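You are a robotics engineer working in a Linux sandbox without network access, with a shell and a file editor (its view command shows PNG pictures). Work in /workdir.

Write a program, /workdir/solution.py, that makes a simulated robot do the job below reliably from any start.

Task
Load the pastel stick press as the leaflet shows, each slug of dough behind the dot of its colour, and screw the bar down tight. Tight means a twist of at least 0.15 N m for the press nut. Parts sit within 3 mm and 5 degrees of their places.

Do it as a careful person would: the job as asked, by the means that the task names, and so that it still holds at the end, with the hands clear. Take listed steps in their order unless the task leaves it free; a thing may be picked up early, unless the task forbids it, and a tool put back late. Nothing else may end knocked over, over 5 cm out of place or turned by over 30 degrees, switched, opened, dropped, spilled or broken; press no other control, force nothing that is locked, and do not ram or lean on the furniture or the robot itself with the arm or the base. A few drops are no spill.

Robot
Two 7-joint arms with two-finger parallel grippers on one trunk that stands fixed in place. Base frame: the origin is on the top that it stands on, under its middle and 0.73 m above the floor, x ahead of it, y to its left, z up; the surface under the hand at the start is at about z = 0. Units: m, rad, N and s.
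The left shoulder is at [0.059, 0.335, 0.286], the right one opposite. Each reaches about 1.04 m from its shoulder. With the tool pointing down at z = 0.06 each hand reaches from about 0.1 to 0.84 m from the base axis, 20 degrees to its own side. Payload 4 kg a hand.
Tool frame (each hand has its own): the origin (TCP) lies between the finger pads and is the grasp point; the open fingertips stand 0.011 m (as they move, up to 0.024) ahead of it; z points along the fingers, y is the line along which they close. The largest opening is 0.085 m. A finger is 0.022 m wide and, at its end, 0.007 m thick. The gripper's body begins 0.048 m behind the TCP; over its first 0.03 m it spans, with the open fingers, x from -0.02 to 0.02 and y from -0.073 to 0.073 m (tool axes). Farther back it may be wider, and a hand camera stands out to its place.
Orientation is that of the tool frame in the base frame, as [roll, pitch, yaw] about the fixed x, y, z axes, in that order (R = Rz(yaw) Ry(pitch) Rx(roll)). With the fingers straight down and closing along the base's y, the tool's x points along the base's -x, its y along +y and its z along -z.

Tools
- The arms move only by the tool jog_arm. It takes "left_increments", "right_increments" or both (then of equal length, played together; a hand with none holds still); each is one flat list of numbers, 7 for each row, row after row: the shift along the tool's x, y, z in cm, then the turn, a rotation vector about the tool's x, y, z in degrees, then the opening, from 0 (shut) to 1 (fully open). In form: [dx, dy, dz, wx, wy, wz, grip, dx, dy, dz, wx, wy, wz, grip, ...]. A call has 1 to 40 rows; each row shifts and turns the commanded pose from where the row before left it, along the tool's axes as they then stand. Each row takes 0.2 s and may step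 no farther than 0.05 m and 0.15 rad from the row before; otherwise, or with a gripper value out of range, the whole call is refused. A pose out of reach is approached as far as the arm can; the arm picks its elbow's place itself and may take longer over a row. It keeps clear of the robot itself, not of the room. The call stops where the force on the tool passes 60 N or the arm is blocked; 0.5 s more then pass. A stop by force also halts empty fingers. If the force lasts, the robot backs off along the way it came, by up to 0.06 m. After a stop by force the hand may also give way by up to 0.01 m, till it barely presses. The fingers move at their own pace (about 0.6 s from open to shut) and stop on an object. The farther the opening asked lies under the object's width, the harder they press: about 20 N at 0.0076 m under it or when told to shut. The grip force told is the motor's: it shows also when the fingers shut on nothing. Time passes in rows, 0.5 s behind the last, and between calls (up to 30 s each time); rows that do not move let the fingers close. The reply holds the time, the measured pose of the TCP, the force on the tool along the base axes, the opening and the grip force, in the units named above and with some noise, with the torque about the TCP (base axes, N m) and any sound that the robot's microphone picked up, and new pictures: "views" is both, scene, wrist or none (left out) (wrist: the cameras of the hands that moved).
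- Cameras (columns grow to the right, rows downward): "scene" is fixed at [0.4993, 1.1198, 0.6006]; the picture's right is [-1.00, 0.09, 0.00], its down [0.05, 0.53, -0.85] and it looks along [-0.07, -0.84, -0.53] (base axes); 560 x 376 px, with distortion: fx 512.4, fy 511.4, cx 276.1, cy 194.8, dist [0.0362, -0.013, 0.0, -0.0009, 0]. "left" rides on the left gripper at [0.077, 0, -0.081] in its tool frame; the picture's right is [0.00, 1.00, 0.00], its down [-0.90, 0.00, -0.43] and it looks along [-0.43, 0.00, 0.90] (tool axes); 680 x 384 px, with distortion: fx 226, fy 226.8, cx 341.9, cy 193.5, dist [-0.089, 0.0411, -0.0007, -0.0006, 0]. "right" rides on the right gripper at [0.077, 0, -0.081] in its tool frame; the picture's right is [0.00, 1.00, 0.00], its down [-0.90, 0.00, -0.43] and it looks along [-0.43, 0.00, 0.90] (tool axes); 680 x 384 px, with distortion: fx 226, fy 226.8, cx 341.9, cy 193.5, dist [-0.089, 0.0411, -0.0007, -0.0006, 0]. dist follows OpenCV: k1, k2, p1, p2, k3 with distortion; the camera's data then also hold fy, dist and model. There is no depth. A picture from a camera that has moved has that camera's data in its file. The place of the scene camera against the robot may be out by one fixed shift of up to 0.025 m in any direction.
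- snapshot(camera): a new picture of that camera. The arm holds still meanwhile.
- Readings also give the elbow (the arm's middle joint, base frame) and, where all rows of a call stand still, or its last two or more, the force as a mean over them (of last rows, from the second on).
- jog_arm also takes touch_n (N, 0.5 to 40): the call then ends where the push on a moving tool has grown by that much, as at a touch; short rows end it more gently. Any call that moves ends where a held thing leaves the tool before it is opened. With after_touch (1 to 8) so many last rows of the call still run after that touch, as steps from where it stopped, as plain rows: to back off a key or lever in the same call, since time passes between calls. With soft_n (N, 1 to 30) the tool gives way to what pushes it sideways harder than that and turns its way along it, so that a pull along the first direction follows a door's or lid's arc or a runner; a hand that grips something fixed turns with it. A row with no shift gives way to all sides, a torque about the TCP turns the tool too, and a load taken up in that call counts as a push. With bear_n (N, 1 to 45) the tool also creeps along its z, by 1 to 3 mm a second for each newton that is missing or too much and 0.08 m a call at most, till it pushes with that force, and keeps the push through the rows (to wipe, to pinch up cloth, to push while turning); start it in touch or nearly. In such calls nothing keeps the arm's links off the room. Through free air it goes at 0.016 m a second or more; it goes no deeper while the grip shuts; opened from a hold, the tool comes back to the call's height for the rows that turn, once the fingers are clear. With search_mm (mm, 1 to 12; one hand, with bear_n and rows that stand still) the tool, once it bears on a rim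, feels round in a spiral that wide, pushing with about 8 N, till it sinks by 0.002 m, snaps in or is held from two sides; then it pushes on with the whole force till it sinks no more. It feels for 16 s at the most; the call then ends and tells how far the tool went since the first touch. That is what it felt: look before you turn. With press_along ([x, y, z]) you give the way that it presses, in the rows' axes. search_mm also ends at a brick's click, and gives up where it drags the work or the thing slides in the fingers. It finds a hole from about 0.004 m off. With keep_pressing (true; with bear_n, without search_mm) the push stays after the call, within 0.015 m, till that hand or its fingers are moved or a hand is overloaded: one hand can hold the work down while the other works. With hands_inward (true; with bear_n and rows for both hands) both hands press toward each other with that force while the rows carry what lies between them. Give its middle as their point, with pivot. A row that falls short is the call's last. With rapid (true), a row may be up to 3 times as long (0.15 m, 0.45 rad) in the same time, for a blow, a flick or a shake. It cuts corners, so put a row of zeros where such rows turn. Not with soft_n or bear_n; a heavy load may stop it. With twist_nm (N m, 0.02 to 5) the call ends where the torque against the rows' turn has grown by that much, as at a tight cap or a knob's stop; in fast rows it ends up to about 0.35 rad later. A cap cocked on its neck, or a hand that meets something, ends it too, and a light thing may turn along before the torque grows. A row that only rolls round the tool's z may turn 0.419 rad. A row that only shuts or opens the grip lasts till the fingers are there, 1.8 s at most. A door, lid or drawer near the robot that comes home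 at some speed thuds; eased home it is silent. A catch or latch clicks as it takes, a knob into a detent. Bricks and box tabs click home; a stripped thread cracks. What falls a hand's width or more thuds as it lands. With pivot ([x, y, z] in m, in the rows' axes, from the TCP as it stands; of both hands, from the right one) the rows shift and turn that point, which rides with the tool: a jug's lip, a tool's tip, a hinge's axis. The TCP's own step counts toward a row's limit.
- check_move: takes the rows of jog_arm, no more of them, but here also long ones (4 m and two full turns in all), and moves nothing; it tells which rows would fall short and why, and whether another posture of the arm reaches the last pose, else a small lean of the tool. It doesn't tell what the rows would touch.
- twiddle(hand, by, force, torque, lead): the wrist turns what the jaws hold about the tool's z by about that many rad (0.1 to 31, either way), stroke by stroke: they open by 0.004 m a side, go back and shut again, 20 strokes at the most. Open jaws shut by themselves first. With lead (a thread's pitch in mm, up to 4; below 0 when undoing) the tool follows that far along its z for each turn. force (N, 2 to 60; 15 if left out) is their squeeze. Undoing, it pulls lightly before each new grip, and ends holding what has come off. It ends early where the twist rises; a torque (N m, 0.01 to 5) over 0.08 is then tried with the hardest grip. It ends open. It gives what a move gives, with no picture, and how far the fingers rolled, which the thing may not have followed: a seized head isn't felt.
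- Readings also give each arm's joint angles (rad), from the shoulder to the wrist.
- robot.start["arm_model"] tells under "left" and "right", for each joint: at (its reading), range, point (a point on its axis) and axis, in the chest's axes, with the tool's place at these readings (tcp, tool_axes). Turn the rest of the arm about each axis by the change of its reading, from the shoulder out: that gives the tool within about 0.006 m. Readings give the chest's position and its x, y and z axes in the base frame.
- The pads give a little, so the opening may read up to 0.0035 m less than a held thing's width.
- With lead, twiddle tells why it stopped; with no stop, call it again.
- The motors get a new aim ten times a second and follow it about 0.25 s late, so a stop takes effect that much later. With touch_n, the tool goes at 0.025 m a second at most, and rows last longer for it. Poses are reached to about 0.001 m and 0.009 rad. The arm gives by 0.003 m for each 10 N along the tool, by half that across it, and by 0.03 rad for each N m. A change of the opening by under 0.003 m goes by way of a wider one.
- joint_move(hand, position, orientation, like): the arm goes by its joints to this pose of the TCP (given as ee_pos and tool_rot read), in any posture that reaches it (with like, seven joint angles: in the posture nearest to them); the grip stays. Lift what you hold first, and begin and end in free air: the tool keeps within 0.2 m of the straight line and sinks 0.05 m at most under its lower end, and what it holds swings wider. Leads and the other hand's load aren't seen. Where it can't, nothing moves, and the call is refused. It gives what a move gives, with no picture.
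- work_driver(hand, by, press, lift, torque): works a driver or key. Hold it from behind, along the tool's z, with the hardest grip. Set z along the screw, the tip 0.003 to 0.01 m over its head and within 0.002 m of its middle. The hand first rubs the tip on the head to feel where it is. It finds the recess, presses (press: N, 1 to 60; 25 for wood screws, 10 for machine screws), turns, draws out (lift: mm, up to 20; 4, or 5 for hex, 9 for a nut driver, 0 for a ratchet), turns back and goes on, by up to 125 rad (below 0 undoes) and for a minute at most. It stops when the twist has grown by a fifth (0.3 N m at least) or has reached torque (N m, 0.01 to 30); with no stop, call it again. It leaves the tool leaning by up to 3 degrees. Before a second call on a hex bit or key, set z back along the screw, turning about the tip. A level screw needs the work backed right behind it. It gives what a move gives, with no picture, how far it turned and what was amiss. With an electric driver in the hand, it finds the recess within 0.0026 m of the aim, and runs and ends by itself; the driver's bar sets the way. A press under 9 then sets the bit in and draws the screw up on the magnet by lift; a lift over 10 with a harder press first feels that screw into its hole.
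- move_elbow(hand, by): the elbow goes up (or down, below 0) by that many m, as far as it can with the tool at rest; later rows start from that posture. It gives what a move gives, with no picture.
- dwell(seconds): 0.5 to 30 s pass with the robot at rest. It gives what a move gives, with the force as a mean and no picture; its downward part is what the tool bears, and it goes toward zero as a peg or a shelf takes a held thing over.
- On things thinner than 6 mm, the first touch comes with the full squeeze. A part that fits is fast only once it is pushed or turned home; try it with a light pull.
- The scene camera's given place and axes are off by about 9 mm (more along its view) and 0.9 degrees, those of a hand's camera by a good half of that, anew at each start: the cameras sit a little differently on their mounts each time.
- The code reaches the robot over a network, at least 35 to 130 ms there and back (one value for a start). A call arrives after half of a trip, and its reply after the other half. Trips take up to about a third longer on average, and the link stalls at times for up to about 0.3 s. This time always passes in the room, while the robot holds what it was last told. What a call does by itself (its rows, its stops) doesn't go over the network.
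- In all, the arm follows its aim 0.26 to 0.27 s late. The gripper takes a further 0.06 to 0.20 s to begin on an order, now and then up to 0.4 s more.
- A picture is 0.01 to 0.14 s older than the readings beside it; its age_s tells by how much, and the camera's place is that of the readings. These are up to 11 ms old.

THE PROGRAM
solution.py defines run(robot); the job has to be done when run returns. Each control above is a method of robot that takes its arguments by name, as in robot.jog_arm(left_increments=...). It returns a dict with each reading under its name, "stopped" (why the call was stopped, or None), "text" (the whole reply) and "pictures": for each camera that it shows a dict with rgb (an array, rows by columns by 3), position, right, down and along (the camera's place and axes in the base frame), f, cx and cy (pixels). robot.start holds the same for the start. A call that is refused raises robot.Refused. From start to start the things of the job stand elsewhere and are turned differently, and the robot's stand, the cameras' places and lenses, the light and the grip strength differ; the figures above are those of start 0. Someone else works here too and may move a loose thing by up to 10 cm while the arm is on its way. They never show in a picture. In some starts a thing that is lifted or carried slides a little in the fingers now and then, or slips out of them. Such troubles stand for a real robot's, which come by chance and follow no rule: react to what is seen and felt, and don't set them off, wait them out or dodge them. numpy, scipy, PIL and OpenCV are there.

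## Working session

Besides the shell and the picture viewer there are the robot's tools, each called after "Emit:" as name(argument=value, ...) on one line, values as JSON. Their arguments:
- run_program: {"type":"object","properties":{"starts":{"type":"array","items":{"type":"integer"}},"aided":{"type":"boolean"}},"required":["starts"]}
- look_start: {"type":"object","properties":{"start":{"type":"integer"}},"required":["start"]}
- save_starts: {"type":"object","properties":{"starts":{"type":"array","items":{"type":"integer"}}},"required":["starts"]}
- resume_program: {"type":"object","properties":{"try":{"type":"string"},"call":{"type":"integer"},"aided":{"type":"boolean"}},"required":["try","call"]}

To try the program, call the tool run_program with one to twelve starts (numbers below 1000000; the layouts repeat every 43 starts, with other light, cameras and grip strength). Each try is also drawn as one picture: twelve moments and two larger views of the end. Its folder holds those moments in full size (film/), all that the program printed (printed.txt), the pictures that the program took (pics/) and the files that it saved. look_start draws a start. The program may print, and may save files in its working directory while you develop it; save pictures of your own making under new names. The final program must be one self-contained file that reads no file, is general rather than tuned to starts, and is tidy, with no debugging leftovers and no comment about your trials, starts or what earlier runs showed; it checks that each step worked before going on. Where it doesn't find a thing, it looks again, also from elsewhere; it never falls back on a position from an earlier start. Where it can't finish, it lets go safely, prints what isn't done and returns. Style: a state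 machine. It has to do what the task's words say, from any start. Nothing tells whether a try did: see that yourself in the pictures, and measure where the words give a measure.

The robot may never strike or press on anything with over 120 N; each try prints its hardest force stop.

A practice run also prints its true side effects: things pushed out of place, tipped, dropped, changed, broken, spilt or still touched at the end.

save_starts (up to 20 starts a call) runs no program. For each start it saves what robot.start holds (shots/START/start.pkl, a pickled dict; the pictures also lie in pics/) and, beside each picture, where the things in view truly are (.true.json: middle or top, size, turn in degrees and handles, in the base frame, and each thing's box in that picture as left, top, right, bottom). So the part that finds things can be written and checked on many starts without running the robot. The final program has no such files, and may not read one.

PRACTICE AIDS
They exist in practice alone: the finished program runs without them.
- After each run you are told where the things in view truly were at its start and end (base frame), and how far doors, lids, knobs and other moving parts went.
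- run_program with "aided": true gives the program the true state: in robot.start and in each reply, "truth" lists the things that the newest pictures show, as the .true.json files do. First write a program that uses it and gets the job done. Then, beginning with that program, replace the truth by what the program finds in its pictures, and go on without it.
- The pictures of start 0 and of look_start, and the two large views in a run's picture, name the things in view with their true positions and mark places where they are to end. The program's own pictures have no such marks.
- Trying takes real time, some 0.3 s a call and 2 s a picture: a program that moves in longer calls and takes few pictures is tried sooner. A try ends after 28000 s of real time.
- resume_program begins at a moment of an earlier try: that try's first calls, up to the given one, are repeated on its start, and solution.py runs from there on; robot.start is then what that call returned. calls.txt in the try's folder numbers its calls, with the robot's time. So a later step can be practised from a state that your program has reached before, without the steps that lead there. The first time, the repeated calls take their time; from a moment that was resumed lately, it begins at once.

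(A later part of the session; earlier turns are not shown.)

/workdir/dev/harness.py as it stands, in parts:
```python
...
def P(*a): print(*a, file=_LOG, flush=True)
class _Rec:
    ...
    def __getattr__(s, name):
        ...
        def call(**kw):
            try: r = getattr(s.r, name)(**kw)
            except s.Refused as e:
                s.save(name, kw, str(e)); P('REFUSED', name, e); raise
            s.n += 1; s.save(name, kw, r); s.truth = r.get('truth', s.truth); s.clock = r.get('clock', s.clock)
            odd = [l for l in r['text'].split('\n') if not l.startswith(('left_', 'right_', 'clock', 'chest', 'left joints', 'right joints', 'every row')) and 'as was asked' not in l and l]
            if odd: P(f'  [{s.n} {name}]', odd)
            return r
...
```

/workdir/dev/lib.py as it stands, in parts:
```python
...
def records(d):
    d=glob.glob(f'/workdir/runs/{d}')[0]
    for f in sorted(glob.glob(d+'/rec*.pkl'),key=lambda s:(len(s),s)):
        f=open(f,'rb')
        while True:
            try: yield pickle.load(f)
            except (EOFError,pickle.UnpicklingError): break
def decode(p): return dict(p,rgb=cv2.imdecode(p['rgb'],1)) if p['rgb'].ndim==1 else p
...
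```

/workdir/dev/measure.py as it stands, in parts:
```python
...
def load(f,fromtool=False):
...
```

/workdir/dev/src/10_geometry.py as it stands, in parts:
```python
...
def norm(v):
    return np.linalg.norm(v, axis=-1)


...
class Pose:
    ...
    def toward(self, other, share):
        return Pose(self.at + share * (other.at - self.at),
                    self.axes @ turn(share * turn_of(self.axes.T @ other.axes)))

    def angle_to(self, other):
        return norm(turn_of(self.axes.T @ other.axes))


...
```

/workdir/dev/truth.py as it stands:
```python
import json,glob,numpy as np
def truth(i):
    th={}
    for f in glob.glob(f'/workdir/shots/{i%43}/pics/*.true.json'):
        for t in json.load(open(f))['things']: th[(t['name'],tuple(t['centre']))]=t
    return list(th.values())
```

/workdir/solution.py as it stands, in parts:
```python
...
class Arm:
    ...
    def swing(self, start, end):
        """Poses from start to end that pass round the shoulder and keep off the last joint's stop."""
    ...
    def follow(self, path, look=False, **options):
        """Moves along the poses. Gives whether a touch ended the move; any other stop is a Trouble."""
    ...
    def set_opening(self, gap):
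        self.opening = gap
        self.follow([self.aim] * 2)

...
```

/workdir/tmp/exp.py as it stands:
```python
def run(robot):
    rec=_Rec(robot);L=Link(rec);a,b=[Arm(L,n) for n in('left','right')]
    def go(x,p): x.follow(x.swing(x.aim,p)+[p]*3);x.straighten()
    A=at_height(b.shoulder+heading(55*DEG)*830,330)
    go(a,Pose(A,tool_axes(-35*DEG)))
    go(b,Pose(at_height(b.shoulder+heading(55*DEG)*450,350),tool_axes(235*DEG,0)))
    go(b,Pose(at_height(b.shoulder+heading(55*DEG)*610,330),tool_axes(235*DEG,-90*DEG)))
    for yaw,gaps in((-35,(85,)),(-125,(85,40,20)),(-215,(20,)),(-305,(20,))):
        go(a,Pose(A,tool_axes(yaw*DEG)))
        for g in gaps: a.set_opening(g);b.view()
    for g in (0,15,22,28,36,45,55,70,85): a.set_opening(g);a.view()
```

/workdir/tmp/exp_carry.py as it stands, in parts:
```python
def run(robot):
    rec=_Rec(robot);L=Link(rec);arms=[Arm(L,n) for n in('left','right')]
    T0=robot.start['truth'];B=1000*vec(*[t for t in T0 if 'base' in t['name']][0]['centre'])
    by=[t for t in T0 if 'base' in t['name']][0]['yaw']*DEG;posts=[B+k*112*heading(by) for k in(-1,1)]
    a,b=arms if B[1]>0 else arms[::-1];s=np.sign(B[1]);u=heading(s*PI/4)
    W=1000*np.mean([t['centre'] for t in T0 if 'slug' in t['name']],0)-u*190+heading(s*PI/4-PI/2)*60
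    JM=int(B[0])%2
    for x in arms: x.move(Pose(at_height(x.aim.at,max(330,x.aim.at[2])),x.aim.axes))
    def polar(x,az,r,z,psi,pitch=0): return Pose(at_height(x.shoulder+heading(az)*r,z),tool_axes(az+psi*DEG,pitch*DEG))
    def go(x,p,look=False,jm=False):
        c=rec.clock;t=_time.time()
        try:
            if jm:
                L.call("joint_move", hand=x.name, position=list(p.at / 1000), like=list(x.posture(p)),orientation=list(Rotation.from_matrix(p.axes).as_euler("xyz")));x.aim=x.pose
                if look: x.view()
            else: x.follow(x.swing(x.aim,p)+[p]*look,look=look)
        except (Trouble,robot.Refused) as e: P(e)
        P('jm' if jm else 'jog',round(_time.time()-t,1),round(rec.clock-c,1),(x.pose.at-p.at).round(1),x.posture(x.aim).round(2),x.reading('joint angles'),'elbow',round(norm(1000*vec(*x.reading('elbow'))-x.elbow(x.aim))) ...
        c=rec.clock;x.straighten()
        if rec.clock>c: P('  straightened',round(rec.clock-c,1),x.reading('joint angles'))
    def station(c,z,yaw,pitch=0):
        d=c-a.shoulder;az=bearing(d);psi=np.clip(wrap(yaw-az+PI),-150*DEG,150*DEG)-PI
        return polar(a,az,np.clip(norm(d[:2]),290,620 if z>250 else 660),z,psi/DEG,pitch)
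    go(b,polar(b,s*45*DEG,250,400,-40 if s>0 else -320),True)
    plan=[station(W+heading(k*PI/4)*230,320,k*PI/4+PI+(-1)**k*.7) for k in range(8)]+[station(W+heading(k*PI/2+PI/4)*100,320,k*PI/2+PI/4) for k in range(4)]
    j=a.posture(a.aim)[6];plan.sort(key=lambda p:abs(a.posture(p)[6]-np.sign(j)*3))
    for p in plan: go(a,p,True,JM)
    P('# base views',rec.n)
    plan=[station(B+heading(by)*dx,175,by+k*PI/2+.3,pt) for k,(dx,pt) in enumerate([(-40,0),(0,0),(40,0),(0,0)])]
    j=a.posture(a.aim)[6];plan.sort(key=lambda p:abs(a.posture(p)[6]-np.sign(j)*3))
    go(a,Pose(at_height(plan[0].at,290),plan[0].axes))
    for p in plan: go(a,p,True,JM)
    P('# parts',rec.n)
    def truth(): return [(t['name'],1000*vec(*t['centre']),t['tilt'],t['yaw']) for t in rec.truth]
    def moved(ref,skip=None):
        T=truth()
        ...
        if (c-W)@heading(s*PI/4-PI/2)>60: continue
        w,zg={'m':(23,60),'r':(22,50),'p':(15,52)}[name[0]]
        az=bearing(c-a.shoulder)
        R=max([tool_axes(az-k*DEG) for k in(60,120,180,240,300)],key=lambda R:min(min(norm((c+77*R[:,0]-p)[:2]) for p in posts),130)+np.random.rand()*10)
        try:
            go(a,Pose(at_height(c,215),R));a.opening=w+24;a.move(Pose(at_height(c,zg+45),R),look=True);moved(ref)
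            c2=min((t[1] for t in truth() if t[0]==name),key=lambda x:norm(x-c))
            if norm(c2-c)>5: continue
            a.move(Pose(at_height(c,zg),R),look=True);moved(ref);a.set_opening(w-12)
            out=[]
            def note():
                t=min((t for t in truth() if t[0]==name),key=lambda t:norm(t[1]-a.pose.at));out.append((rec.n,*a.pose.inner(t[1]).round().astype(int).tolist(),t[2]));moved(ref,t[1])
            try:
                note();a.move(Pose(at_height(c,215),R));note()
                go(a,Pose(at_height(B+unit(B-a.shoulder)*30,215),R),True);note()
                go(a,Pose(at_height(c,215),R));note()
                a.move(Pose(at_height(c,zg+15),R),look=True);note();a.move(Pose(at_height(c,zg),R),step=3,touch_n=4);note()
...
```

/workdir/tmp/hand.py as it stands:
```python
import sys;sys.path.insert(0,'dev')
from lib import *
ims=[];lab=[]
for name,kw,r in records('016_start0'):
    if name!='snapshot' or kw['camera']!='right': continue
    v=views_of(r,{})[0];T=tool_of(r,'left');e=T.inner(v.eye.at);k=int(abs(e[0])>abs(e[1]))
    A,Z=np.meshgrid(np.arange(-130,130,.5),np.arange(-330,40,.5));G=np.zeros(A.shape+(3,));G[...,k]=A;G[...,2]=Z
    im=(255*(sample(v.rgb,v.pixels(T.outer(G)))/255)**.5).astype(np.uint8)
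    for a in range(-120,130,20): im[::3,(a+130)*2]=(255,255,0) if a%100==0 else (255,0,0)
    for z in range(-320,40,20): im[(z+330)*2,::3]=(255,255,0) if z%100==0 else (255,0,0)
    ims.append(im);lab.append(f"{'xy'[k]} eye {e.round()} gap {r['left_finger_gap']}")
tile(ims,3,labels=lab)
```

Emit:
run_program(starts=[0], aided=true)

```text
start 0: the program ran to its end; ended at 47 s after 39 calls; force stops 0; side effects: none; picture: runs/016_start0/film.png
truly, at the start (base frame, m): press base middle [0.422, 0.372, 0.067], turned -136.0 degrees; mould tube middle [0.685, 0.513, 0.034], turned -135.0 degrees; pastel dough slug middle [0.619, 0.556, 0.024], turned -136.0 degrees; rammer middle [0.338, 0.074, 0.022], turned -54.0 degrees; mould tube middle [0.404, 0.488, 0.03], turned 78.0 degrees; pastel dough slug middle [0.531, 0.535, 0.024], turned -136.0 degrees; rammer middle [0.275, 0.24, 0.022], turned 114.0 degrees; mould tube middle [0.409, 0.621, 0.03], turned -60.0 degrees; pastel dough slug middle [0.568, 0.571, 0.024], turned -136.0 degrees; rammer middle [0.219, 0.26, 0.022], turned -26.0 degrees; mould tube middle [0.697, 0.375, 0.03], turned -26.0 degrees; pastel dough slug middle [0.606, 0.607, 0.024], turned -136.0 degrees; rammer middle [0.232, 0.086, 0.022], turned 25.0 degrees; mould tube middle [0.767, 0.438, 0.03], turned 122.0 degrees; pastel dough slug middle [0.582, 0.52, 0.024], turned -136.0 degrees; rammer middle [0.343, 0.446, 0.022], turned -26.0 degrees
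truly, at the end (base frame, m): press base middle [0.422, 0.372, 0.067], turned -136.0 degrees; mould tube middle [0.685, 0.513, 0.034], turned -135.0 degrees; pastel dough slug middle [0.619, 0.556, 0.024], turned -136.0 degrees; rammer middle [0.338, 0.074, 0.022], turned -54.0 degrees; mould tube middle [0.404, 0.488, 0.03], turned 78.0 degrees; pastel dough slug middle [0.531, 0.535, 0.024], turned -136.0 degrees; rammer middle [0.275, 0.24, 0.022], turned 114.0 degrees; mould tube middle [0.409, 0.621, 0.03], turned -60.0 degrees; pastel dough slug middle [0.568, 0.571, 0.024], turned -136.0 degrees; rammer middle [0.219, 0.26, 0.022], turned -26.0 degrees; mould tube middle [0.697, 0.375, 0.03], turned -26.0 degrees; pastel dough slug middle [0.606, 0.607, 0.024], turned -136.0 degrees; rammer middle [0.232, 0.086, 0.022], turned 25.0 degrees; mould tube middle [0.767, 0.438, 0.03], turned 122.0 degrees; pastel dough slug middle [0.582, 0.52, 0.024], turned -136.0 degrees; rammer middle [0.343, 0.446, 0.022], turned -26.0 degrees
solution.py:389: UserWarning: Gimbal lock detected. Setting third angle to zero since it is not possible to uniquely determine all angles.
  go(b,Pose(at_height(b.shoulder+heading(55*DEG)*610,330),tool_axes(235*DEG,-90*DEG)))
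```

```bash
cd /workdir; cat runs/016_start0/log.txt; sed -i s/015_/016_/ tmp/hand.py; python3 tmp/hand.py
```

```text
  [7 snapshot] ['taken']
  [10 snapshot] ['taken']
  [12 snapshot] ['taken']
  [14 snapshot] ['taken']
  [18 snapshot] ['taken']
  [21 snapshot] ['taken']
  [23 snapshot] ['taken']
  [25 snapshot] ['taken']
  [27 snapshot] ['taken']
  [29 snapshot] ['taken']
  [31 snapshot] ['taken']
  [33 snapshot] ['taken']
  [35 snapshot] ['taken']
  [37 snapshot] ['taken']
  [39 snapshot] ['taken']Traceback (most recent call last):
  File "/workdir/tmp/hand.py", line 6, in <module>
    v=views_of(r,{})[0];T=tool_of(r,'left');e=T.inner(v.eye.at);k=int(abs(e[0])>abs(e[1]))
      ~~~~~~~~^^^^^^
  File "/workdir/dev/lib.py", line 17, in views_of
    return [View(decode(p),lenses.setdefault(n,Lens()),*(() if n=='scene' else (tool_of(r,n),1000*r[n+'_finger_gap']))) for n,p in r['pictures'].items()]
                                                                                ~~~~~~~^^^^^
  File "/workdir/dev/lib.py", line 15, in tool_of
    def tool_of(r,n): return Pose(1000*vec(*r[n+'_ee_pos']),Rotation.from_euler('xyz',r[n+'_tool_rot']).as_matrix())
                                            ~^^^^^^^^^^^^^
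KeyError: 'right_ee_pos'
```

View /workdir/tmp/a.png

```text
The path /workdir/tmp/a.png does not exist. Please provide a valid path.
```

```bash
cd /workdir; python3 - <<'E'
s=open('dev/lib.py').read()
s=s.replace("""            try: yield pickle.load(f)
""","""            try:
                name,kw,r=pickle.load(f)
                if isinstance(r,dict): r={**last,**r};last={k:v for k,v in r.items() if k.startswith(('left_','right_','clock'))}
                yield name,kw,r
""").replace("d=glob.glob(f'/workdir/runs/{d}')[0]","d=glob.glob(f'/workdir/runs/{d}')[0];last={}")
open('dev/lib.py','w').write(s)
E
python3 tmp/hand.py
```

```text
(no output)
```

View /workdir/tmp/a.png

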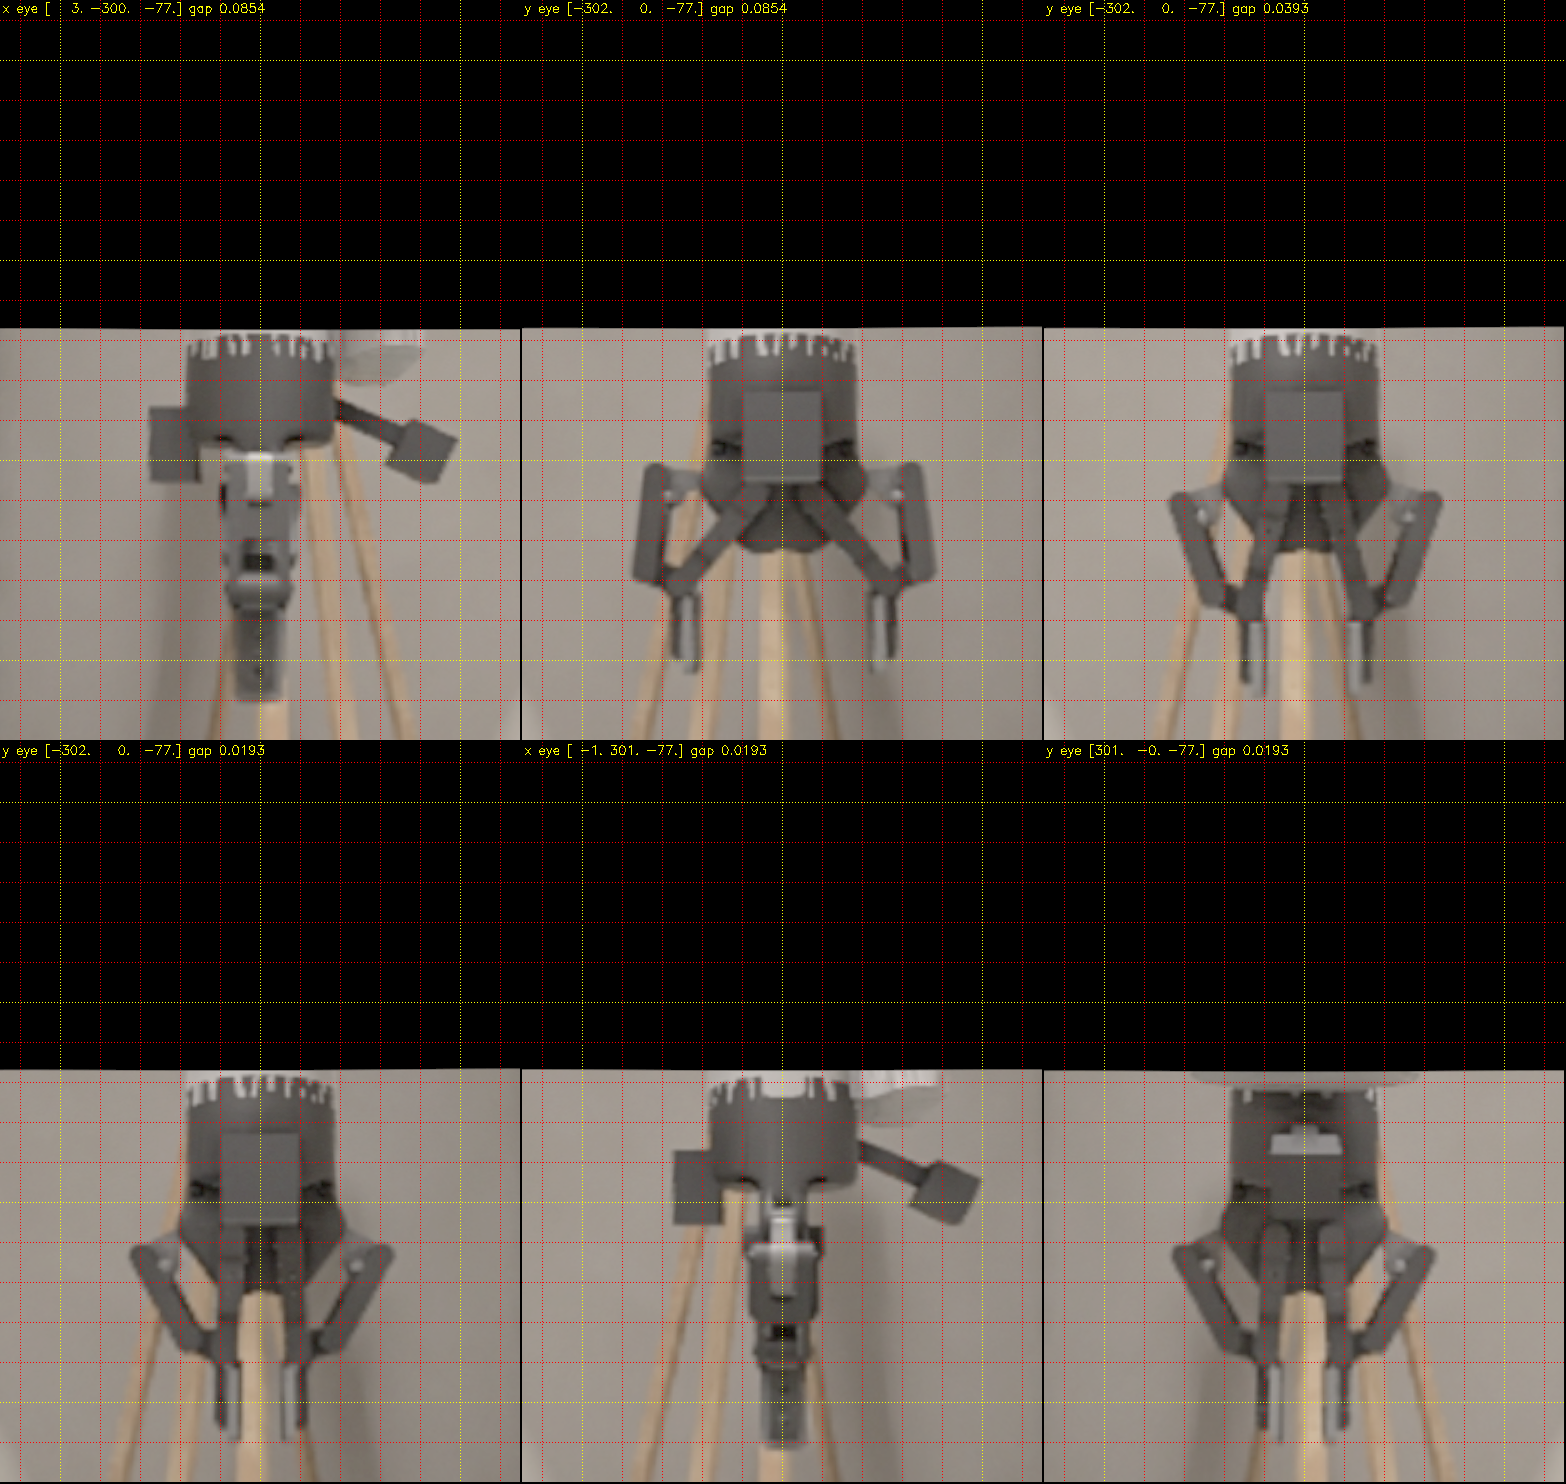

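```bash
cd /workdir
python3 - <<'E'
s=open('dev/src/10_geometry.py').read()
s+='''def paced(start, path, pace=44.0, ease=1.0):
    """Poses along the path, one to a row: speeding up to pace, and slowing down to ease at the end."""
    poses = [start, *path]
    effort = np.cumsum([0] + [max(norm(b.at - a.at), 320 * a.angle_to(b)) + 1e-6 for a, b in zip(poses, poses[1:])])
    rows, done = [], 0.0
    while True:
        done += min(pace, 12 + done, max(ease, (effort[-1] - done) / 2))
        if done >= effort[-1]:
            return rows + [poses[-1]]
        mark = np.interp(done, effort, range(len(poses)))
        rows.append(poses[int(mark)].toward(poses[int(mark) + 1], mark % 1))


'''
open('dev/src/10_geometry.py','w').write(s)
s=open('tmp/exp_carry.py').read()
s=s.replace("JM=int(B[0])%2","JM=0")
s=s.replace("x.follow(x.swing(x.aim,p)+[p]*look,look=look)","x.follow(paced(x.aim,x.swing(x.aim,p),ease=2 if look else 12)+[p]*look,look=look)")
s=s.replace("def run(robot):","def _mv(s,p,step=44,look=False,**k): return s.follow(paced(s.aim,[p],step)+[p]*look,look=look,**k)\nArm.move=_mv\ndef run(robot):")
s=s.replace("    P('# base views',rec.n)","    a.follow([a.aim],look=True);P('# still',list(L.pictures))\n    P('# base views',rec.n)")
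s=s.replace("a.set_opening(w-12)","a.set_opening(w-9)")
open('tmp/exp.py','w').write(s)
E
sed -i "s/and 'as was asked' not in l and l\]/and 'as was asked' not in l and l and l != 'taken']/" dev/harness.py
cat dev/src/{00,10,15,20}*.py dev/harness.py tmp/exp.py > solution.py
```

```text
(no output)
```

Emit:
run_program(starts=[44,50,61,63,25,82,24,48,58,75,78,43], aided=true)

```text
start 44: the program ran to its end; ended at 308 s after 114 calls; force stops 0; side effects: none; picture: runs/017_start44/film.png
truly, at the start (base frame, m): press base middle [0.315, 0.406, 0.067], turned -48.0 degrees; mould tube middle [0.681, 0.356, 0.03], turned 138.0 degrees; pastel dough slug middle [0.583, 0.486, 0.024], turned -139.0 degrees; rammer middle [0.239, 0.19, 0.022], turned -133.0 degrees; mould tube middle [0.719, 0.383, 0.03], turned -69.0 degrees; pastel dough slug middle [0.493, 0.47, 0.024], turned -139.0 degrees; rammer middle [0.395, 0.097, 0.022], turned -162.0 degrees; mould tube middle [0.437, 0.66, 0.03], turned 152.0 degrees; pastel dough slug middle [0.533, 0.504, 0.024], turned -139.0 degrees; rammer middle [0.175, 0.168, 0.022], turned 45.0 degrees; mould tube middle [0.633, 0.292, 0.03], turned 153.0 degrees; pastel dough slug middle [0.572, 0.538, 0.024], turned -139.0 degrees; rammer middle [0.34, 0.239, 0.022], turned 87.0 degrees; mould tube middle [0.452, 0.412, 0.03], turned 116.0 degrees; pastel dough slug middle [0.543, 0.452, 0.024], turned -139.0 degrees; rammer middle [0.187, 0.389, 0.022], turned 14.0 degrees
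truly, at the end (base frame, m): press base middle [0.315, 0.406, 0.067], turned -48.0 degrees; mould tube middle [0.681, 0.356, 0.03], turned 138.0 degrees; pastel dough slug middle [0.583, 0.485, 0.024], turned -139.0 degrees; rammer middle [0.239, 0.19, 0.022], turned -133.0 degrees; mould tube middle [0.719, 0.383, 0.03], turned -69.0 degrees; pastel dough slug middle [0.492, 0.469, 0.024], turned -140.0 degrees; rammer middle [0.395, 0.097, 0.022], turned -162.0 degrees; mould tube middle [0.437, 0.66, 0.03], turned 152.0 degrees; pastel dough slug middle [0.533, 0.504, 0.024], turned -139.0 degrees; rammer middle [0.175, 0.168, 0.022], turned 45.0 degrees; mould tube middle [0.633, 0.292, 0.03], turned 153.0 degrees; pastel dough slug middle [0.572, 0.537, 0.024], turned -139.0 degrees; rammer middle [0.34, 0.238, 0.022], turned 88.0 degrees; mould tube middle [0.452, 0.412, 0.03], turned 116.0 degrees; pastel dough slug middle [0.543, 0.452, 0.024], turned -139.0 degrees; rammer middle [0.187, 0.389, 0.022], turned 14.0 degrees

start 50: the program ran to its end; ended at 214 s after 78 calls; force stops 0; side effects: none; picture: runs/017_start50/film.png
truly, at the start (base frame, m): press base middle [0.491, 0.519, 0.067], turned -136.0 degrees; mould tube middle [0.556, 0.729, 0.03], turned -18.0 degrees; pastel dough slug middle [0.687, 0.677, 0.024], turned -145.0 degrees; rammer middle [0.514, 0.211, 0.022], turned -30.0 degrees; mould tube middle [0.575, 0.789, 0.03], turned -80.0 degrees; pastel dough slug middle [0.597, 0.67, 0.024], turned -145.0 degrees; rammer middle [0.217, 0.286, 0.022], turned -79.0 degrees; mould tube middle [0.453, 0.718, 0.03], turned -47.0 degrees; pastel dough slug middle [0.64, 0.7, 0.024], turned -145.0 degrees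; rammer middle [0.296, 0.575, 0.022], turned -33.0 degrees; mould tube middle [0.808, 0.556, 0.03], turned 86.0 degrees; pastel dough slug middle [0.682, 0.729, 0.024], turned -145.0 degrees; rammer middle [0.27, 0.238, 0.022], turned 167.0 degrees; mould tube middle [0.365, 0.606, 0.03], turned -65.0 degrees; pastel dough slug middle [0.644, 0.647, 0.024], turned -145.0 degrees; rammer middle [0.391, 0.166, 0.022], turned -95.0 degrees
truly, at the end (base frame, m): press base middle [0.491, 0.519, 0.067], turned -136.0 degrees; mould tube middle [0.555, 0.729, 0.03], turned 2.0 degrees; pastel dough slug middle [0.687, 0.677, 0.024], turned -145.0 degrees; rammer middle [0.514, 0.211, 0.022], turned -30.0 degrees; mould tube middle [0.575, 0.789, 0.03], turned -80.0 degrees; pastel dough slug middle [0.597, 0.67, 0.024], turned -145.0 degrees; rammer middle [0.217, 0.286, 0.022], turned -79.0 degrees; mould tube middle [0.454, 0.719, 0.03], turned -49.0 degrees; pastel dough slug middle [0.64, 0.7, 0.024], turned -145.0 degrees; rammer middle [0.297, 0.575, 0.022], turned -33.0 degrees; mould tube middle [0.808, 0.556, 0.03], turned 86.0 degrees; pastel dough slug middle [0.682, 0.729, 0.024], turned -145.0 degrees; rammer middle [0.27, 0.238, 0.022], turned 167.0 degrees; mould tube middle [0.365, 0.607, 0.03], turned -65.0 degrees; pastel dough slug middle [0.645, 0.647, 0.024], turned -145.0 degrees; rammer middle [0.391, 0.166, 0.022], turned -95.0 degrees

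start 61: the program ran to its end; ended at 211 s after 80 calls; force stops 0; side effects: none; picture: runs/017_start61/film.png
truly, at the start (base frame, m): press base middle [0.493, 0.508, 0.067], turned -130.0 degrees; mould tube middle [0.863, 0.516, 0.03], turned -37.0 degrees; pastel dough slug middle [0.686, 0.663, 0.024], turned -139.0 degrees; rammer middle [0.281, 0.262, 0.022], turned -82.0 degrees; mould tube middle [0.746, 0.493, 0.03], turned 123.0 degrees; pastel dough slug middle [0.597, 0.647, 0.024], turned -139.0 degrees; rammer middle [0.494, 0.267, 0.022], turned -23.0 degrees; mould tube middle [0.825, 0.562, 0.03], turned 179.0 degrees; pastel dough slug middle [0.636, 0.681, 0.024], turned -139.0 degrees; rammer middle [0.375, 0.557, 0.022], turned 44.0 degrees; mould tube middle [0.553, 0.702, 0.03], turned 180.0 degrees; pastel dough slug middle [0.676, 0.715, 0.024], turned -139.0 degrees; rammer middle [0.33, 0.382, 0.022], turned -128.0 degrees; mould tube middle [0.682, 0.58, 0.034], turned -135.0 degrees; pastel dough slug middle [0.646, 0.629, 0.024], turned -139.0 degrees; rammer middle [0.438, 0.162, 0.022], turned -55.0 degrees
truly, at the end (base frame, m): press base middle [0.493, 0.508, 0.067], turned -130.0 degrees; mould tube middle [0.863, 0.516, 0.03], turned -37.0 degrees; pastel dough slug middle [0.686, 0.663, 0.024], turned -139.0 degrees; rammer middle [0.281, 0.262, 0.022], turned -82.0 degrees; mould tube middle [0.746, 0.493, 0.03], turned 123.0 degrees; pastel dough slug middle [0.597, 0.647, 0.024], turned -139.0 degrees; rammer middle [0.494, 0.267, 0.022], turned -23.0 degrees; mould tube middle [0.825, 0.562, 0.03], turned 179.0 degrees; pastel dough slug middle [0.636, 0.681, 0.024], turned -139.0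 degrees; rammer middle [0.376, 0.558, 0.022], turned 44.0 degrees; mould tube middle [0.554, 0.703, 0.03], turned 180.0 degrees; pastel dough slug middle [0.676, 0.715, 0.024], turned -139.0 degrees; rammer middle [0.33, 0.382, 0.022], turned -128.0 degrees; mould tube middle [0.682, 0.581, 0.034], turned -135.0 degrees; pastel dough slug middle [0.646, 0.629, 0.024], turned -139.0 degrees; rammer middle [0.438, 0.162, 0.022], turned -55.0 degrees

start 63: the program ran to its end; ended at 239 s after 89 calls; force stops 0; side effects: none; picture: runs/017_start63/film.png
truly, at the start (base frame, m): press base middle [0.473, 0.482, 0.067], turned -136.0 degrees; mould tube middle [0.402, 0.542, 0.03], turned 58.0 degrees; pastel dough slug middle [0.67, 0.639, 0.024], turned -136.0 degrees; rammer middle [0.19, 0.293, 0.022], turned 22.0 degrees; mould tube middle [0.62, 0.351, 0.03], turned -128.0 degrees; pastel dough slug middle [0.582, 0.618, 0.024], turned -136.0 degrees; rammer middle [0.673, 0.412, 0.022], turned 133.0 degrees; mould tube middle [0.708, 0.446, 0.03], turned 142.0 degrees; pastel dough slug middle [0.619, 0.654, 0.024], turned -136.0 degrees; rammer middle [0.307, 0.396, 0.022], turned 130.0 degrees; mould tube middle [0.436, 0.664, 0.03], turned -11.0 degrees; pastel dough slug middle [0.656, 0.69, 0.024], turned -136.0 degrees; rammer middle [0.271, 0.132, 0.022], turned -120.0 degrees; mould tube middle [0.496, 0.628, 0.03], turned -160.0 degrees; pastel dough slug middle [0.632, 0.603, 0.024], turned -136.0 degrees; rammer middle [0.461, 0.237, 0.022], turned -141.0 degrees
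truly, at the end (base frame, m): press base middle [0.473, 0.482, 0.067], turned -136.0 degrees; mould tube middle [0.402, 0.542, 0.03], turned 57.0 degrees; pastel dough slug middle [0.67, 0.64, 0.024], turned -135.0 degrees; rammer middle [0.19, 0.293, 0.022], turned 22.0 degrees; mould tube middle [0.62, 0.351, 0.03], turned -128.0 degrees; pastel dough slug middle [0.582, 0.618, 0.024], turned -136.0 degrees; rammer middle [0.673, 0.412, 0.022], turned 133.0 degrees; mould tube middle [0.708, 0.446, 0.03], turned 142.0 degrees; pastel dough slug middle [0.62, 0.654, 0.024], turned -135.0 degrees; rammer middle [0.307, 0.396, 0.022], turned 130.0 degrees; mould tube middle [0.435, 0.665, 0.03], turned -10.0 degrees; pastel dough slug middle [0.657, 0.691, 0.024], turned -136.0 degrees; rammer middle [0.272, 0.133, 0.022], turned -119.0 degrees; mould tube middle [0.497, 0.627, 0.03], turned -157.0 degrees; pastel dough slug middle [0.633, 0.603, 0.024], turned -140.0 degrees; rammer middle [0.461, 0.237, 0.022], turned -141.0 degrees

start 25: the program ran to its end; ended at 248 s after 92 calls; force stops 0; side effects: none; picture: runs/017_start25/film.png
truly, at the start (base frame, m): press base middle [0.385, 0.342, 0.067], turned -134.0 degrees; mould tube middle [0.318, 0.429, 0.03], turned -134.0 degrees; pastel dough slug middle [0.586, 0.504, 0.024], turned -135.0 degrees; rammer middle [0.29, 0.482, 0.022], turned -74.0 degrees; mould tube middle [0.672, 0.339, 0.03], turned -44.0 degrees; pastel dough slug middle [0.499, 0.481, 0.024], turned -135.0 degrees; rammer middle [0.207, -0.013, 0.022], turned 75.0 degrees; mould tube middle [0.761, 0.423, 0.03], turned 139.0 degrees; pastel dough slug middle [0.535, 0.518, 0.024], turned -135.0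 degrees; rammer middle [0.222, 0.216, 0.022], turned -80.0 degrees; mould tube middle [0.728, 0.393, 0.03], turned 130.0 degrees; pastel dough slug middle [0.572, 0.555, 0.024], turned -135.0 degrees; rammer middle [0.105, 0.202, 0.022], turned 60.0 degrees; mould tube middle [0.467, 0.599, 0.03], turned -65.0 degrees; pastel dough slug middle [0.55, 0.467, 0.024], turned -135.0 degrees; rammer middle [0.216, 0.057, 0.01], turned -22.0 degrees
truly, at the end (base frame, m): press base middle [0.385, 0.342, 0.067], turned -134.0 degrees; mould tube middle [0.318, 0.429, 0.03], turned -134.0 degrees; pastel dough slug middle [0.587, 0.503, 0.024], turned -135.0 degrees; rammer middle [0.29, 0.482, 0.022], turned -74.0 degrees; mould tube middle [0.672, 0.339, 0.03], turned -44.0 degrees; pastel dough slug middle [0.499, 0.481, 0.024], turned -135.0 degrees; rammer middle [0.207, -0.013, 0.022], turned 75.0 degrees; mould tube middle [0.761, 0.423, 0.03], turned 139.0 degrees; pastel dough slug middle [0.536, 0.518, 0.024], turned -145.0 degrees; rammer middle [0.222, 0.216, 0.022], turned -80.0 degrees; mould tube middle [0.728, 0.393, 0.03], turned 130.0 degrees; pastel dough slug middle [0.572, 0.555, 0.024], turned -136.0 degrees; rammer middle [0.105, 0.202, 0.022], turned 60.0 degrees; mould tube middle [0.466, 0.6, 0.03], turned -65.0 degrees; pastel dough slug middle [0.55, 0.467, 0.024], turned -135.0 degrees; rammer middle [0.216, 0.057, 0.01], turned -22.0 degrees

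start 82: the program ran to its end; ended at 292 s after 112 calls; force stops 0; side effects: none; picture: runs/017_start82/film.png
truly, at the start (base frame, m): press base middle [0.477, -0.392, 0.067], turned 135.0 degrees; mould tube middle [0.752, -0.323, 0.03], turned 79.0 degrees; pastel dough slug middle [0.648, -0.596, 0.024], turned 132.0 degrees; rammer middle [0.149, -0.309, 0.022], turned -58.0 degrees; mould tube middle [0.591, -0.358, 0.03], turned 90.0 degrees; pastel dough slug middle [0.629, -0.507, 0.024], turned 132.0 degrees; rammer middle [0.605, -0.294, 0.022], turned 171.0 degrees; mould tube middle [0.674, -0.274, 0.03], turned -58.0 degrees; pastel dough slug middle [0.664, -0.545, 0.024], turned 132.0 degrees; rammer middle [0.264, -0.11, 0.022], turned -129.0 degrees; mould tube middle [0.485, -0.683, 0.03], turned -175.0 degrees; pastel dough slug middle [0.699, -0.584, 0.024], turned 132.0 degrees; rammer middle [0.318, -0.232, 0.022], turned 70.0 degrees; mould tube middle [0.668, -0.419, 0.03], turned 86.0 degrees; pastel dough slug middle [0.613, -0.557, 0.024], turned 132.0 degrees; rammer middle [0.186, -0.354, 0.022], turned -138.0 degrees
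truly, at the end (base frame, m): press base middle [0.477, -0.392, 0.067], turned 135.0 degrees; mould tube middle [0.752, -0.323, 0.03], turned 79.0 degrees; pastel dough slug middle [0.649, -0.596, 0.024], turned 133.0 degrees; rammer middle [0.149, -0.309, 0.022], turned -58.0 degrees; mould tube middle [0.592, -0.357, 0.03], turned 88.0 degrees; pastel dough slug middle [0.629, -0.507, 0.024], turned 132.0 degrees; rammer middle [0.605, -0.298, 0.022], turned 171.0 degrees; mould tube middle [0.674, -0.274, 0.03], turned -58.0 degrees; pastel dough slug middle [0.664, -0.545, 0.024], turned 132.0 degrees; rammer middle [0.264, -0.111, 0.022], turned -129.0 degrees; mould tube middle [0.485, -0.683, 0.03], turned -175.0 degrees; pastel dough slug middle [0.699, -0.584, 0.024], turned 132.0 degrees; rammer middle [0.318, -0.232, 0.022], turned 70.0 degrees; mould tube middle [0.668, -0.421, 0.03], turned 87.0 degrees; pastel dough slug middle [0.613, -0.556, 0.024], turned 133.0 degrees; rammer middle [0.186, -0.354, 0.022], turned -138.0 degrees

start 24: the program ran to its end; ended at 366 s after 134 calls; force stops 0; side effects: none; picture: runs/017_start24/film.png
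truly, at the start (base frame, m): press base middle [0.278, 0.442, 0.067], turned -128.0 degrees; mould tube middle [0.765, 0.56, 0.03], turned -92.0 degrees; pastel dough slug middle [0.661, 0.581, 0.024], turned -142.0 degrees; rammer middle [0.495, 0.35, 0.022], turned 59.0 degrees; mould tube middle [0.534, 0.684, 0.03], turned 26.0 degrees; pastel dough slug middle [0.571, 0.569, 0.024], turned -142.0 degrees; rammer middle [0.424, 0.461, 0.022], turned -51.0 degrees; mould tube middle [0.788, 0.489, 0.03], turned -92.0 degrees; pastel dough slug middle [0.612, 0.601, 0.024], turned -142.0 degrees; rammer middle [0.465, 0.409, 0.022], turned 38.0 degrees; mould tube middle [0.692, 0.361, 0.03], turned 150.0 degrees; pastel dough slug middle [0.653, 0.633, 0.024], turned -142.0 degrees; rammer middle [0.412, 0.012, 0.022], turned 10.0 degrees; mould tube middle [0.427, 0.389, 0.03], turned 49.0 degrees; pastel dough slug middle [0.619, 0.549, 0.024], turned -142.0 degrees; rammer middle [0.463, 0.104, 0.022], turned 111.0 degrees
truly, at the end (base frame, m): press base middle [0.278, 0.442, 0.067], turned -128.0 degrees; mould tube middle [0.765, 0.56, 0.03], turned -92.0 degrees; pastel dough slug middle [0.661, 0.579, 0.024], turned -143.0 degrees; rammer middle [0.496, 0.35, 0.022], turned 59.0 degrees; mould tube middle [0.535, 0.684, 0.03], turned 27.0 degrees; pastel dough slug middle [0.571, 0.569, 0.024], turned -142.0 degrees; rammer middle [0.423, 0.461, 0.022], turned -51.0 degrees; mould tube middle [0.788, 0.489, 0.03], turned -92.0 degrees; pastel dough slug middle [0.612, 0.601, 0.024], turned -142.0 degrees; rammer middle [0.464, 0.409, 0.022], turned 20.0 degrees; mould tube middle [0.692, 0.361, 0.03], turned 150.0 degrees; pastel dough slug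 middle [0.653, 0.633, 0.024], turned -139.0 degrees; rammer middle [0.412, 0.012, 0.022], turned 10.0 degrees; mould tube middle [0.426, 0.389, 0.03], turned 48.0 degrees; pastel dough slug middle [0.619, 0.549, 0.024], turned -143.0 degrees; rammer middle [0.463, 0.104, 0.022], turned 111.0 degrees

start 48: the program ran to its end; ended at 138 s after 47 calls; force stops 0; side effects: none; picture: runs/017_start48/film.png
truly, at the start (base frame, m): press base middle [0.693, -0.429, 0.067], turned -141.0 degrees; mould tube middle [0.597, -0.791, 0.03], turned -18.0 degrees; pastel dough slug middle [0.714, -0.666, 0.024], turned 132.0 degrees; rammer middle [0.205, -0.369, 0.022], turned -49.0 degrees; mould tube middle [0.532, -0.405, 0.03], turned 120.0 degrees; pastel dough slug middle [0.696, -0.578, 0.024], turned 132.0 degrees; rammer middle [0.283, -0.186, 0.022], turned 30.0 degrees; mould tube middle [0.553, -0.757, 0.03], turned 129.0 degrees; pastel dough slug middle [0.73, -0.616, 0.024], turned 132.0 degrees; rammer middle [0.215, -0.264, 0.022], turned 66.0 degrees; mould tube middle [0.602, -0.698, 0.034], turned 135.0 degrees; pastel dough slug middle [0.765, -0.655, 0.024], turned 132.0 degrees; rammer middle [0.582, -0.261, 0.022], turned -38.0 degrees; mould tube middle [0.776, -0.491, 0.03], turned -90.0 degrees; pastel dough slug middle [0.679, -0.628, 0.024], turned 132.0 degrees; rammer middle [0.239, -0.524, 0.022], turned 60.0 degrees
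truly, at the end (base frame, m): press base middle [0.693, -0.429, 0.067], turned -141.0 degrees; mould tube middle [0.597, -0.791, 0.03], turned -18.0 degrees; pastel dough slug middle [0.714, -0.666, 0.024], turned 132.0 degrees; rammer middle [0.205, -0.369, 0.022], turned -49.0 degrees; mould tube middle [0.532, -0.405, 0.03], turned 121.0 degrees; pastel dough slug middle [0.696, -0.578, 0.024], turned 132.0 degrees; rammer middle [0.283, -0.186, 0.022], turned 30.0 degrees; mould tube middle [0.553, -0.757, 0.03], turned 129.0 degrees; pastel dough slug middle [0.73, -0.616, 0.024], turned 132.0 degrees; rammer middle [0.215, -0.264, 0.022], turned 66.0 degrees; mould tube middle [0.602, -0.698, 0.034], turned 135.0 degrees; pastel dough slug middle [0.765, -0.655, 0.024], turned 132.0 degrees; rammer middle [0.582, -0.261, 0.022], turned -37.0 degrees; mould tube middle [0.776, -0.491, 0.03], turned -90.0 degrees; pastel dough slug middle [0.679, -0.628, 0.024], turned 132.0 degrees; rammer middle [0.239, -0.524, 0.022], turned 60.0 degrees

start 58: the program ran to its end; ended at 193 s after 69 calls; force stops 0; side effects: none; picture: runs/017_start58/film.png
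truly, at the start (base frame, m): press base middle [0.539, -0.464, 0.067], turned 137.0 degrees; mould tube middle [0.873, -0.489, 0.03], turned -47.0 degrees; pastel dough slug middle [0.722, -0.659, 0.024], turned 133.0 degrees; rammer middle [0.224, -0.246, 0.022], turned -66.0 degrees; mould tube middle [0.493, -0.733, 0.03], turned -5.0 degrees; pastel dough slug middle [0.703, -0.571, 0.024], turned 133.0 degrees; rammer middle [0.289, -0.196, 0.022], turned -5.0 degrees; mould tube middle [0.553, -0.741, 0.03], turned 135.0 degrees; pastel dough slug middle [0.739, -0.609, 0.024], turned 133.0 degrees; rammer middle [0.594, -0.253, 0.022], turned -24.0 degrees; mould tube middle [0.607, -0.814, 0.03], turned 166.0 degrees; pastel dough slug middle [0.774, -0.647, 0.024], turned 133.0 degrees; rammer middle [0.547, -0.164, 0.022], turned 162.0 degrees; mould tube middle [0.645, -0.381, 0.03], turned 97.0 degrees; pastel dough slug middle [0.687, -0.621, 0.024], turned 133.0 degrees; rammer middle [0.683, -0.332, 0.022], turned -79.0 degrees
truly, at the end (base frame, m): press base middle [0.539, -0.464, 0.067], turned 137.0 degrees; mould tube middle [0.873, -0.489, 0.03], turned -47.0 degrees; pastel dough slug middle [0.722, -0.659, 0.024], turned 133.0 degrees; rammer middle [0.224, -0.246, 0.022], turned -66.0 degrees; mould tube middle [0.493, -0.733, 0.03], turned -5.0 degrees; pastel dough slug middle [0.703, -0.571, 0.024], turned 133.0 degrees; rammer middle [0.289, -0.196, 0.022], turned -5.0 degrees; mould tube middle [0.553, -0.741, 0.03], turned 135.0 degrees; pastel dough slug middle [0.739, -0.609, 0.024], turned 133.0 degrees; rammer middle [0.594, -0.254, 0.022], turned -24.0 degrees; mould tube middle [0.607, -0.814, 0.03], turned 166.0 degrees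; pastel dough slug middle [0.774, -0.647, 0.024], turned 133.0 degrees; rammer middle [0.546, -0.164, 0.022], turned 161.0 degrees; mould tube middle [0.644, -0.382, 0.03], turned 94.0 degrees; pastel dough slug middle [0.687, -0.621, 0.024], turned 133.0 degrees; rammer middle [0.682, -0.332, 0.022], turned -78.0 degrees

start 75: the program ran to its end; ended at 235 s after 89 calls; force stops 0; side effects: none; picture: runs/017_start75/film.png
truly, at the start (base frame, m): press base middle [0.495, 0.434, 0.067], turned -134.0 degrees; mould tube middle [0.733, 0.394, 0.03], turned 125.0 degrees; pastel dough slug middle [0.703, 0.619, 0.024], turned -133.0 degrees; rammer middle [0.204, 0.161, 0.022], turned 82.0 degrees; mould tube middle [0.818, 0.489, 0.03], turned 62.0 degrees; pastel dough slug middle [0.616, 0.594, 0.024], turned -133.0 degrees; rammer middle [0.264, 0.213, 0.022], turned -37.0 degrees; mould tube middle [0.489, 0.57, 0.03], turned 50.0 degrees; pastel dough slug middle [0.652, 0.632, 0.024], turned -133.0 degrees; rammer middle [0.421, 0.049, 0.022], turned 47.0 degrees; mould tube middle [0.623, 0.746, 0.03], turned -141.0 degrees; pastel dough slug middle [0.687, 0.67, 0.024], turned -133.0 degrees; rammer middle [0.314, 0.307, 0.022], turned -1.0 degrees; mould tube middle [0.521, 0.666, 0.03], turned -153.0 degrees; pastel dough slug middle [0.667, 0.582, 0.024], turned -133.0 degrees; rammer middle [0.335, 0.481, 0.022], turned 95.0 degrees
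truly, at the end (base frame, m): press base middle [0.495, 0.434, 0.067], turned -134.0 degrees; mould tube middle [0.733, 0.394, 0.03], turned 125.0 degrees; pastel dough slug middle [0.703, 0.619, 0.024], turned -133.0 degrees; rammer middle [0.204, 0.161, 0.022], turned 82.0 degrees; mould tube middle [0.818, 0.489, 0.03], turned 62.0 degrees; pastel dough slug middle [0.615, 0.593, 0.024], turned -134.0 degrees; rammer middle [0.264, 0.213, 0.022], turned -37.0 degrees; mould tube middle [0.49, 0.57, 0.03], turned 50.0 degrees; pastel dough slug middle [0.65, 0.632, 0.024], turned -133.0 degrees; rammer middle [0.421, 0.049, 0.022], turned 47.0 degrees; mould tube middle [0.623, 0.746, 0.03], turned -141.0 degrees; pastel dough slug middle [0.687, 0.67, 0.024], turned -133.0 degrees; rammer middle [0.314, 0.307, 0.022], turned -1.0 degrees; mould tube middle [0.52, 0.665, 0.03], turned -154.0 degrees; pastel dough slug middle [0.667, 0.581, 0.024], turned -133.0 degrees; rammer middle [0.335, 0.481, 0.022], turned 95.0 degrees

start 78: the program ran to its end; ended at 304 s after 114 calls; force stops 0; side effects: none; picture: runs/017_start78/film.png
truly, at the start (base frame, m): press base middle [0.363, 0.459, 0.067], turned 118.0 degrees; mould tube middle [0.443, 0.619, 0.03], turned 39.0 degrees; pastel dough slug middle [0.648, 0.554, 0.024], turned -136.0 degrees; rammer middle [0.324, 0.329, 0.022], turned -66.0 degrees; mould tube middle [0.747, 0.395, 0.03], turned -171.0 degrees; pastel dough slug middle [0.56, 0.533, 0.024], turned -136.0 degrees; rammer middle [0.189, 0.385, 0.022], turned -48.0 degrees; mould tube middle [0.797, 0.481, 0.03], turned 175.0 degrees; pastel dough slug middle [0.598, 0.569, 0.024], turned -136.0 degrees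; rammer middle [0.27, 0.206, 0.022], turned -31.0 degrees; mould tube middle [0.55, 0.643, 0.03], turned 167.0 degrees; pastel dough slug middle [0.635, 0.605, 0.024], turned -136.0 degrees; rammer middle [0.191, 0.186, 0.022], turned 131.0 degrees; mould tube middle [0.499, 0.629, 0.03], turned 47.0 degrees; pastel dough slug middle [0.611, 0.518, 0.024], turned -136.0 degrees; rammer middle [0.232, 0.35, 0.022], turned -78.0 degrees
truly, at the end (base frame, m): press base middle [0.363, 0.459, 0.067], turned 118.0 degrees; mould tube middle [0.445, 0.618, 0.03], turned 23.0 degrees; pastel dough slug middle [0.648, 0.554, 0.024], turned -136.0 degrees; rammer middle [0.324, 0.329, 0.022], turned -66.0 degrees; mould tube middle [0.747, 0.395, 0.03], turned -171.0 degrees; pastel dough slug middle [0.56, 0.534, 0.024], turned -137.0 degrees; rammer middle [0.189, 0.385, 0.022], turned -48.0 degrees; mould tube middle [0.797, 0.481, 0.03], turned 175.0 degrees; pastel dough slug middle [0.598, 0.57, 0.024], turned -136.0 degrees; rammer middle [0.27, 0.206, 0.022], turned -31.0 degrees; mould tube middle [0.55, 0.642, 0.03], turned 165.0 degrees; pastel dough slug middle [0.634, 0.605, 0.024], turned -136.0 degrees; rammer middle [0.191, 0.186, 0.022], turned 131.0 degrees; mould tube middle [0.5, 0.629, 0.03], turned 47.0 degrees; pastel dough slug middle [0.612, 0.519, 0.024], turned -155.0 degrees; rammer middle [0.232, 0.35, 0.022], turned -78.0 degrees

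start 43: the program ran to its end; ended at 388 s after 142 calls; force stops 0; side effects: none; picture: runs/017_start43/film.png
truly, at the start (base frame, m): press base middle [0.422, 0.372, 0.067], turned -136.0 degrees; mould tube middle [0.685, 0.513, 0.034], turned -135.0 degrees; pastel dough slug middle [0.619, 0.556, 0.024], turned -136.0 degrees; rammer middle [0.338, 0.074, 0.022], turned -54.0 degrees; mould tube middle [0.404, 0.488, 0.03], turned 78.0 degrees; pastel dough slug middle [0.531, 0.535, 0.024], turned -136.0 degrees; rammer middle [0.275, 0.24, 0.022], turned 114.0 degrees; mould tube middle [0.409, 0.621, 0.03], turned -60.0 degrees; pastel dough slug middle [0.568, 0.571, 0.024], turned -136.0 degrees; rammer middle [0.219, 0.26, 0.022], turned -26.0 degrees; mould tube middle [0.697, 0.375, 0.03], turned -26.0 degrees; pastel dough slug middle [0.606, 0.607, 0.024], turned -136.0 degrees; rammer middle [0.232, 0.086, 0.022], turned 25.0 degrees; mould tube middle [0.767, 0.438, 0.03], turned 122.0 degrees; pastel dough slug middle [0.582, 0.52, 0.024], turned -136.0 degrees; rammer middle [0.343, 0.446, 0.022], turned -26.0 degrees
truly, at the end (base frame, m): press base middle [0.422, 0.372, 0.067], turned -136.0 degrees; mould tube middle [0.686, 0.513, 0.034], turned -130.0 degrees; pastel dough slug middle [0.62, 0.556, 0.024], turned -140.0 degrees; rammer middle [0.338, 0.074, 0.022], turned -54.0 degrees; mould tube middle [0.406, 0.488, 0.03], turned 77.0 degrees; pastel dough slug middle [0.532, 0.534, 0.024], turned -137.0 degrees; rammer middle [0.275, 0.24, 0.022], turned 114.0 degrees; mould tube middle [0.41, 0.622, 0.03], turned -60.0 degrees; pastel dough slug middle [0.568, 0.571, 0.024], turned -138.0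 degrees; rammer middle [0.219, 0.26, 0.022], turned -26.0 degrees; mould tube middle [0.697, 0.375, 0.03], turned -26.0 degrees; pastel dough slug middle [0.605, 0.607, 0.024], turned -136.0 degrees; rammer middle [0.232, 0.075, 0.022], turned 22.0 degrees; mould tube middle [0.767, 0.438, 0.03], turned 122.0 degrees; pastel dough slug middle [0.582, 0.519, 0.024], turned -136.0 degrees; rammer middle [0.334, 0.448, 0.022], turned -24.0 degrees
```

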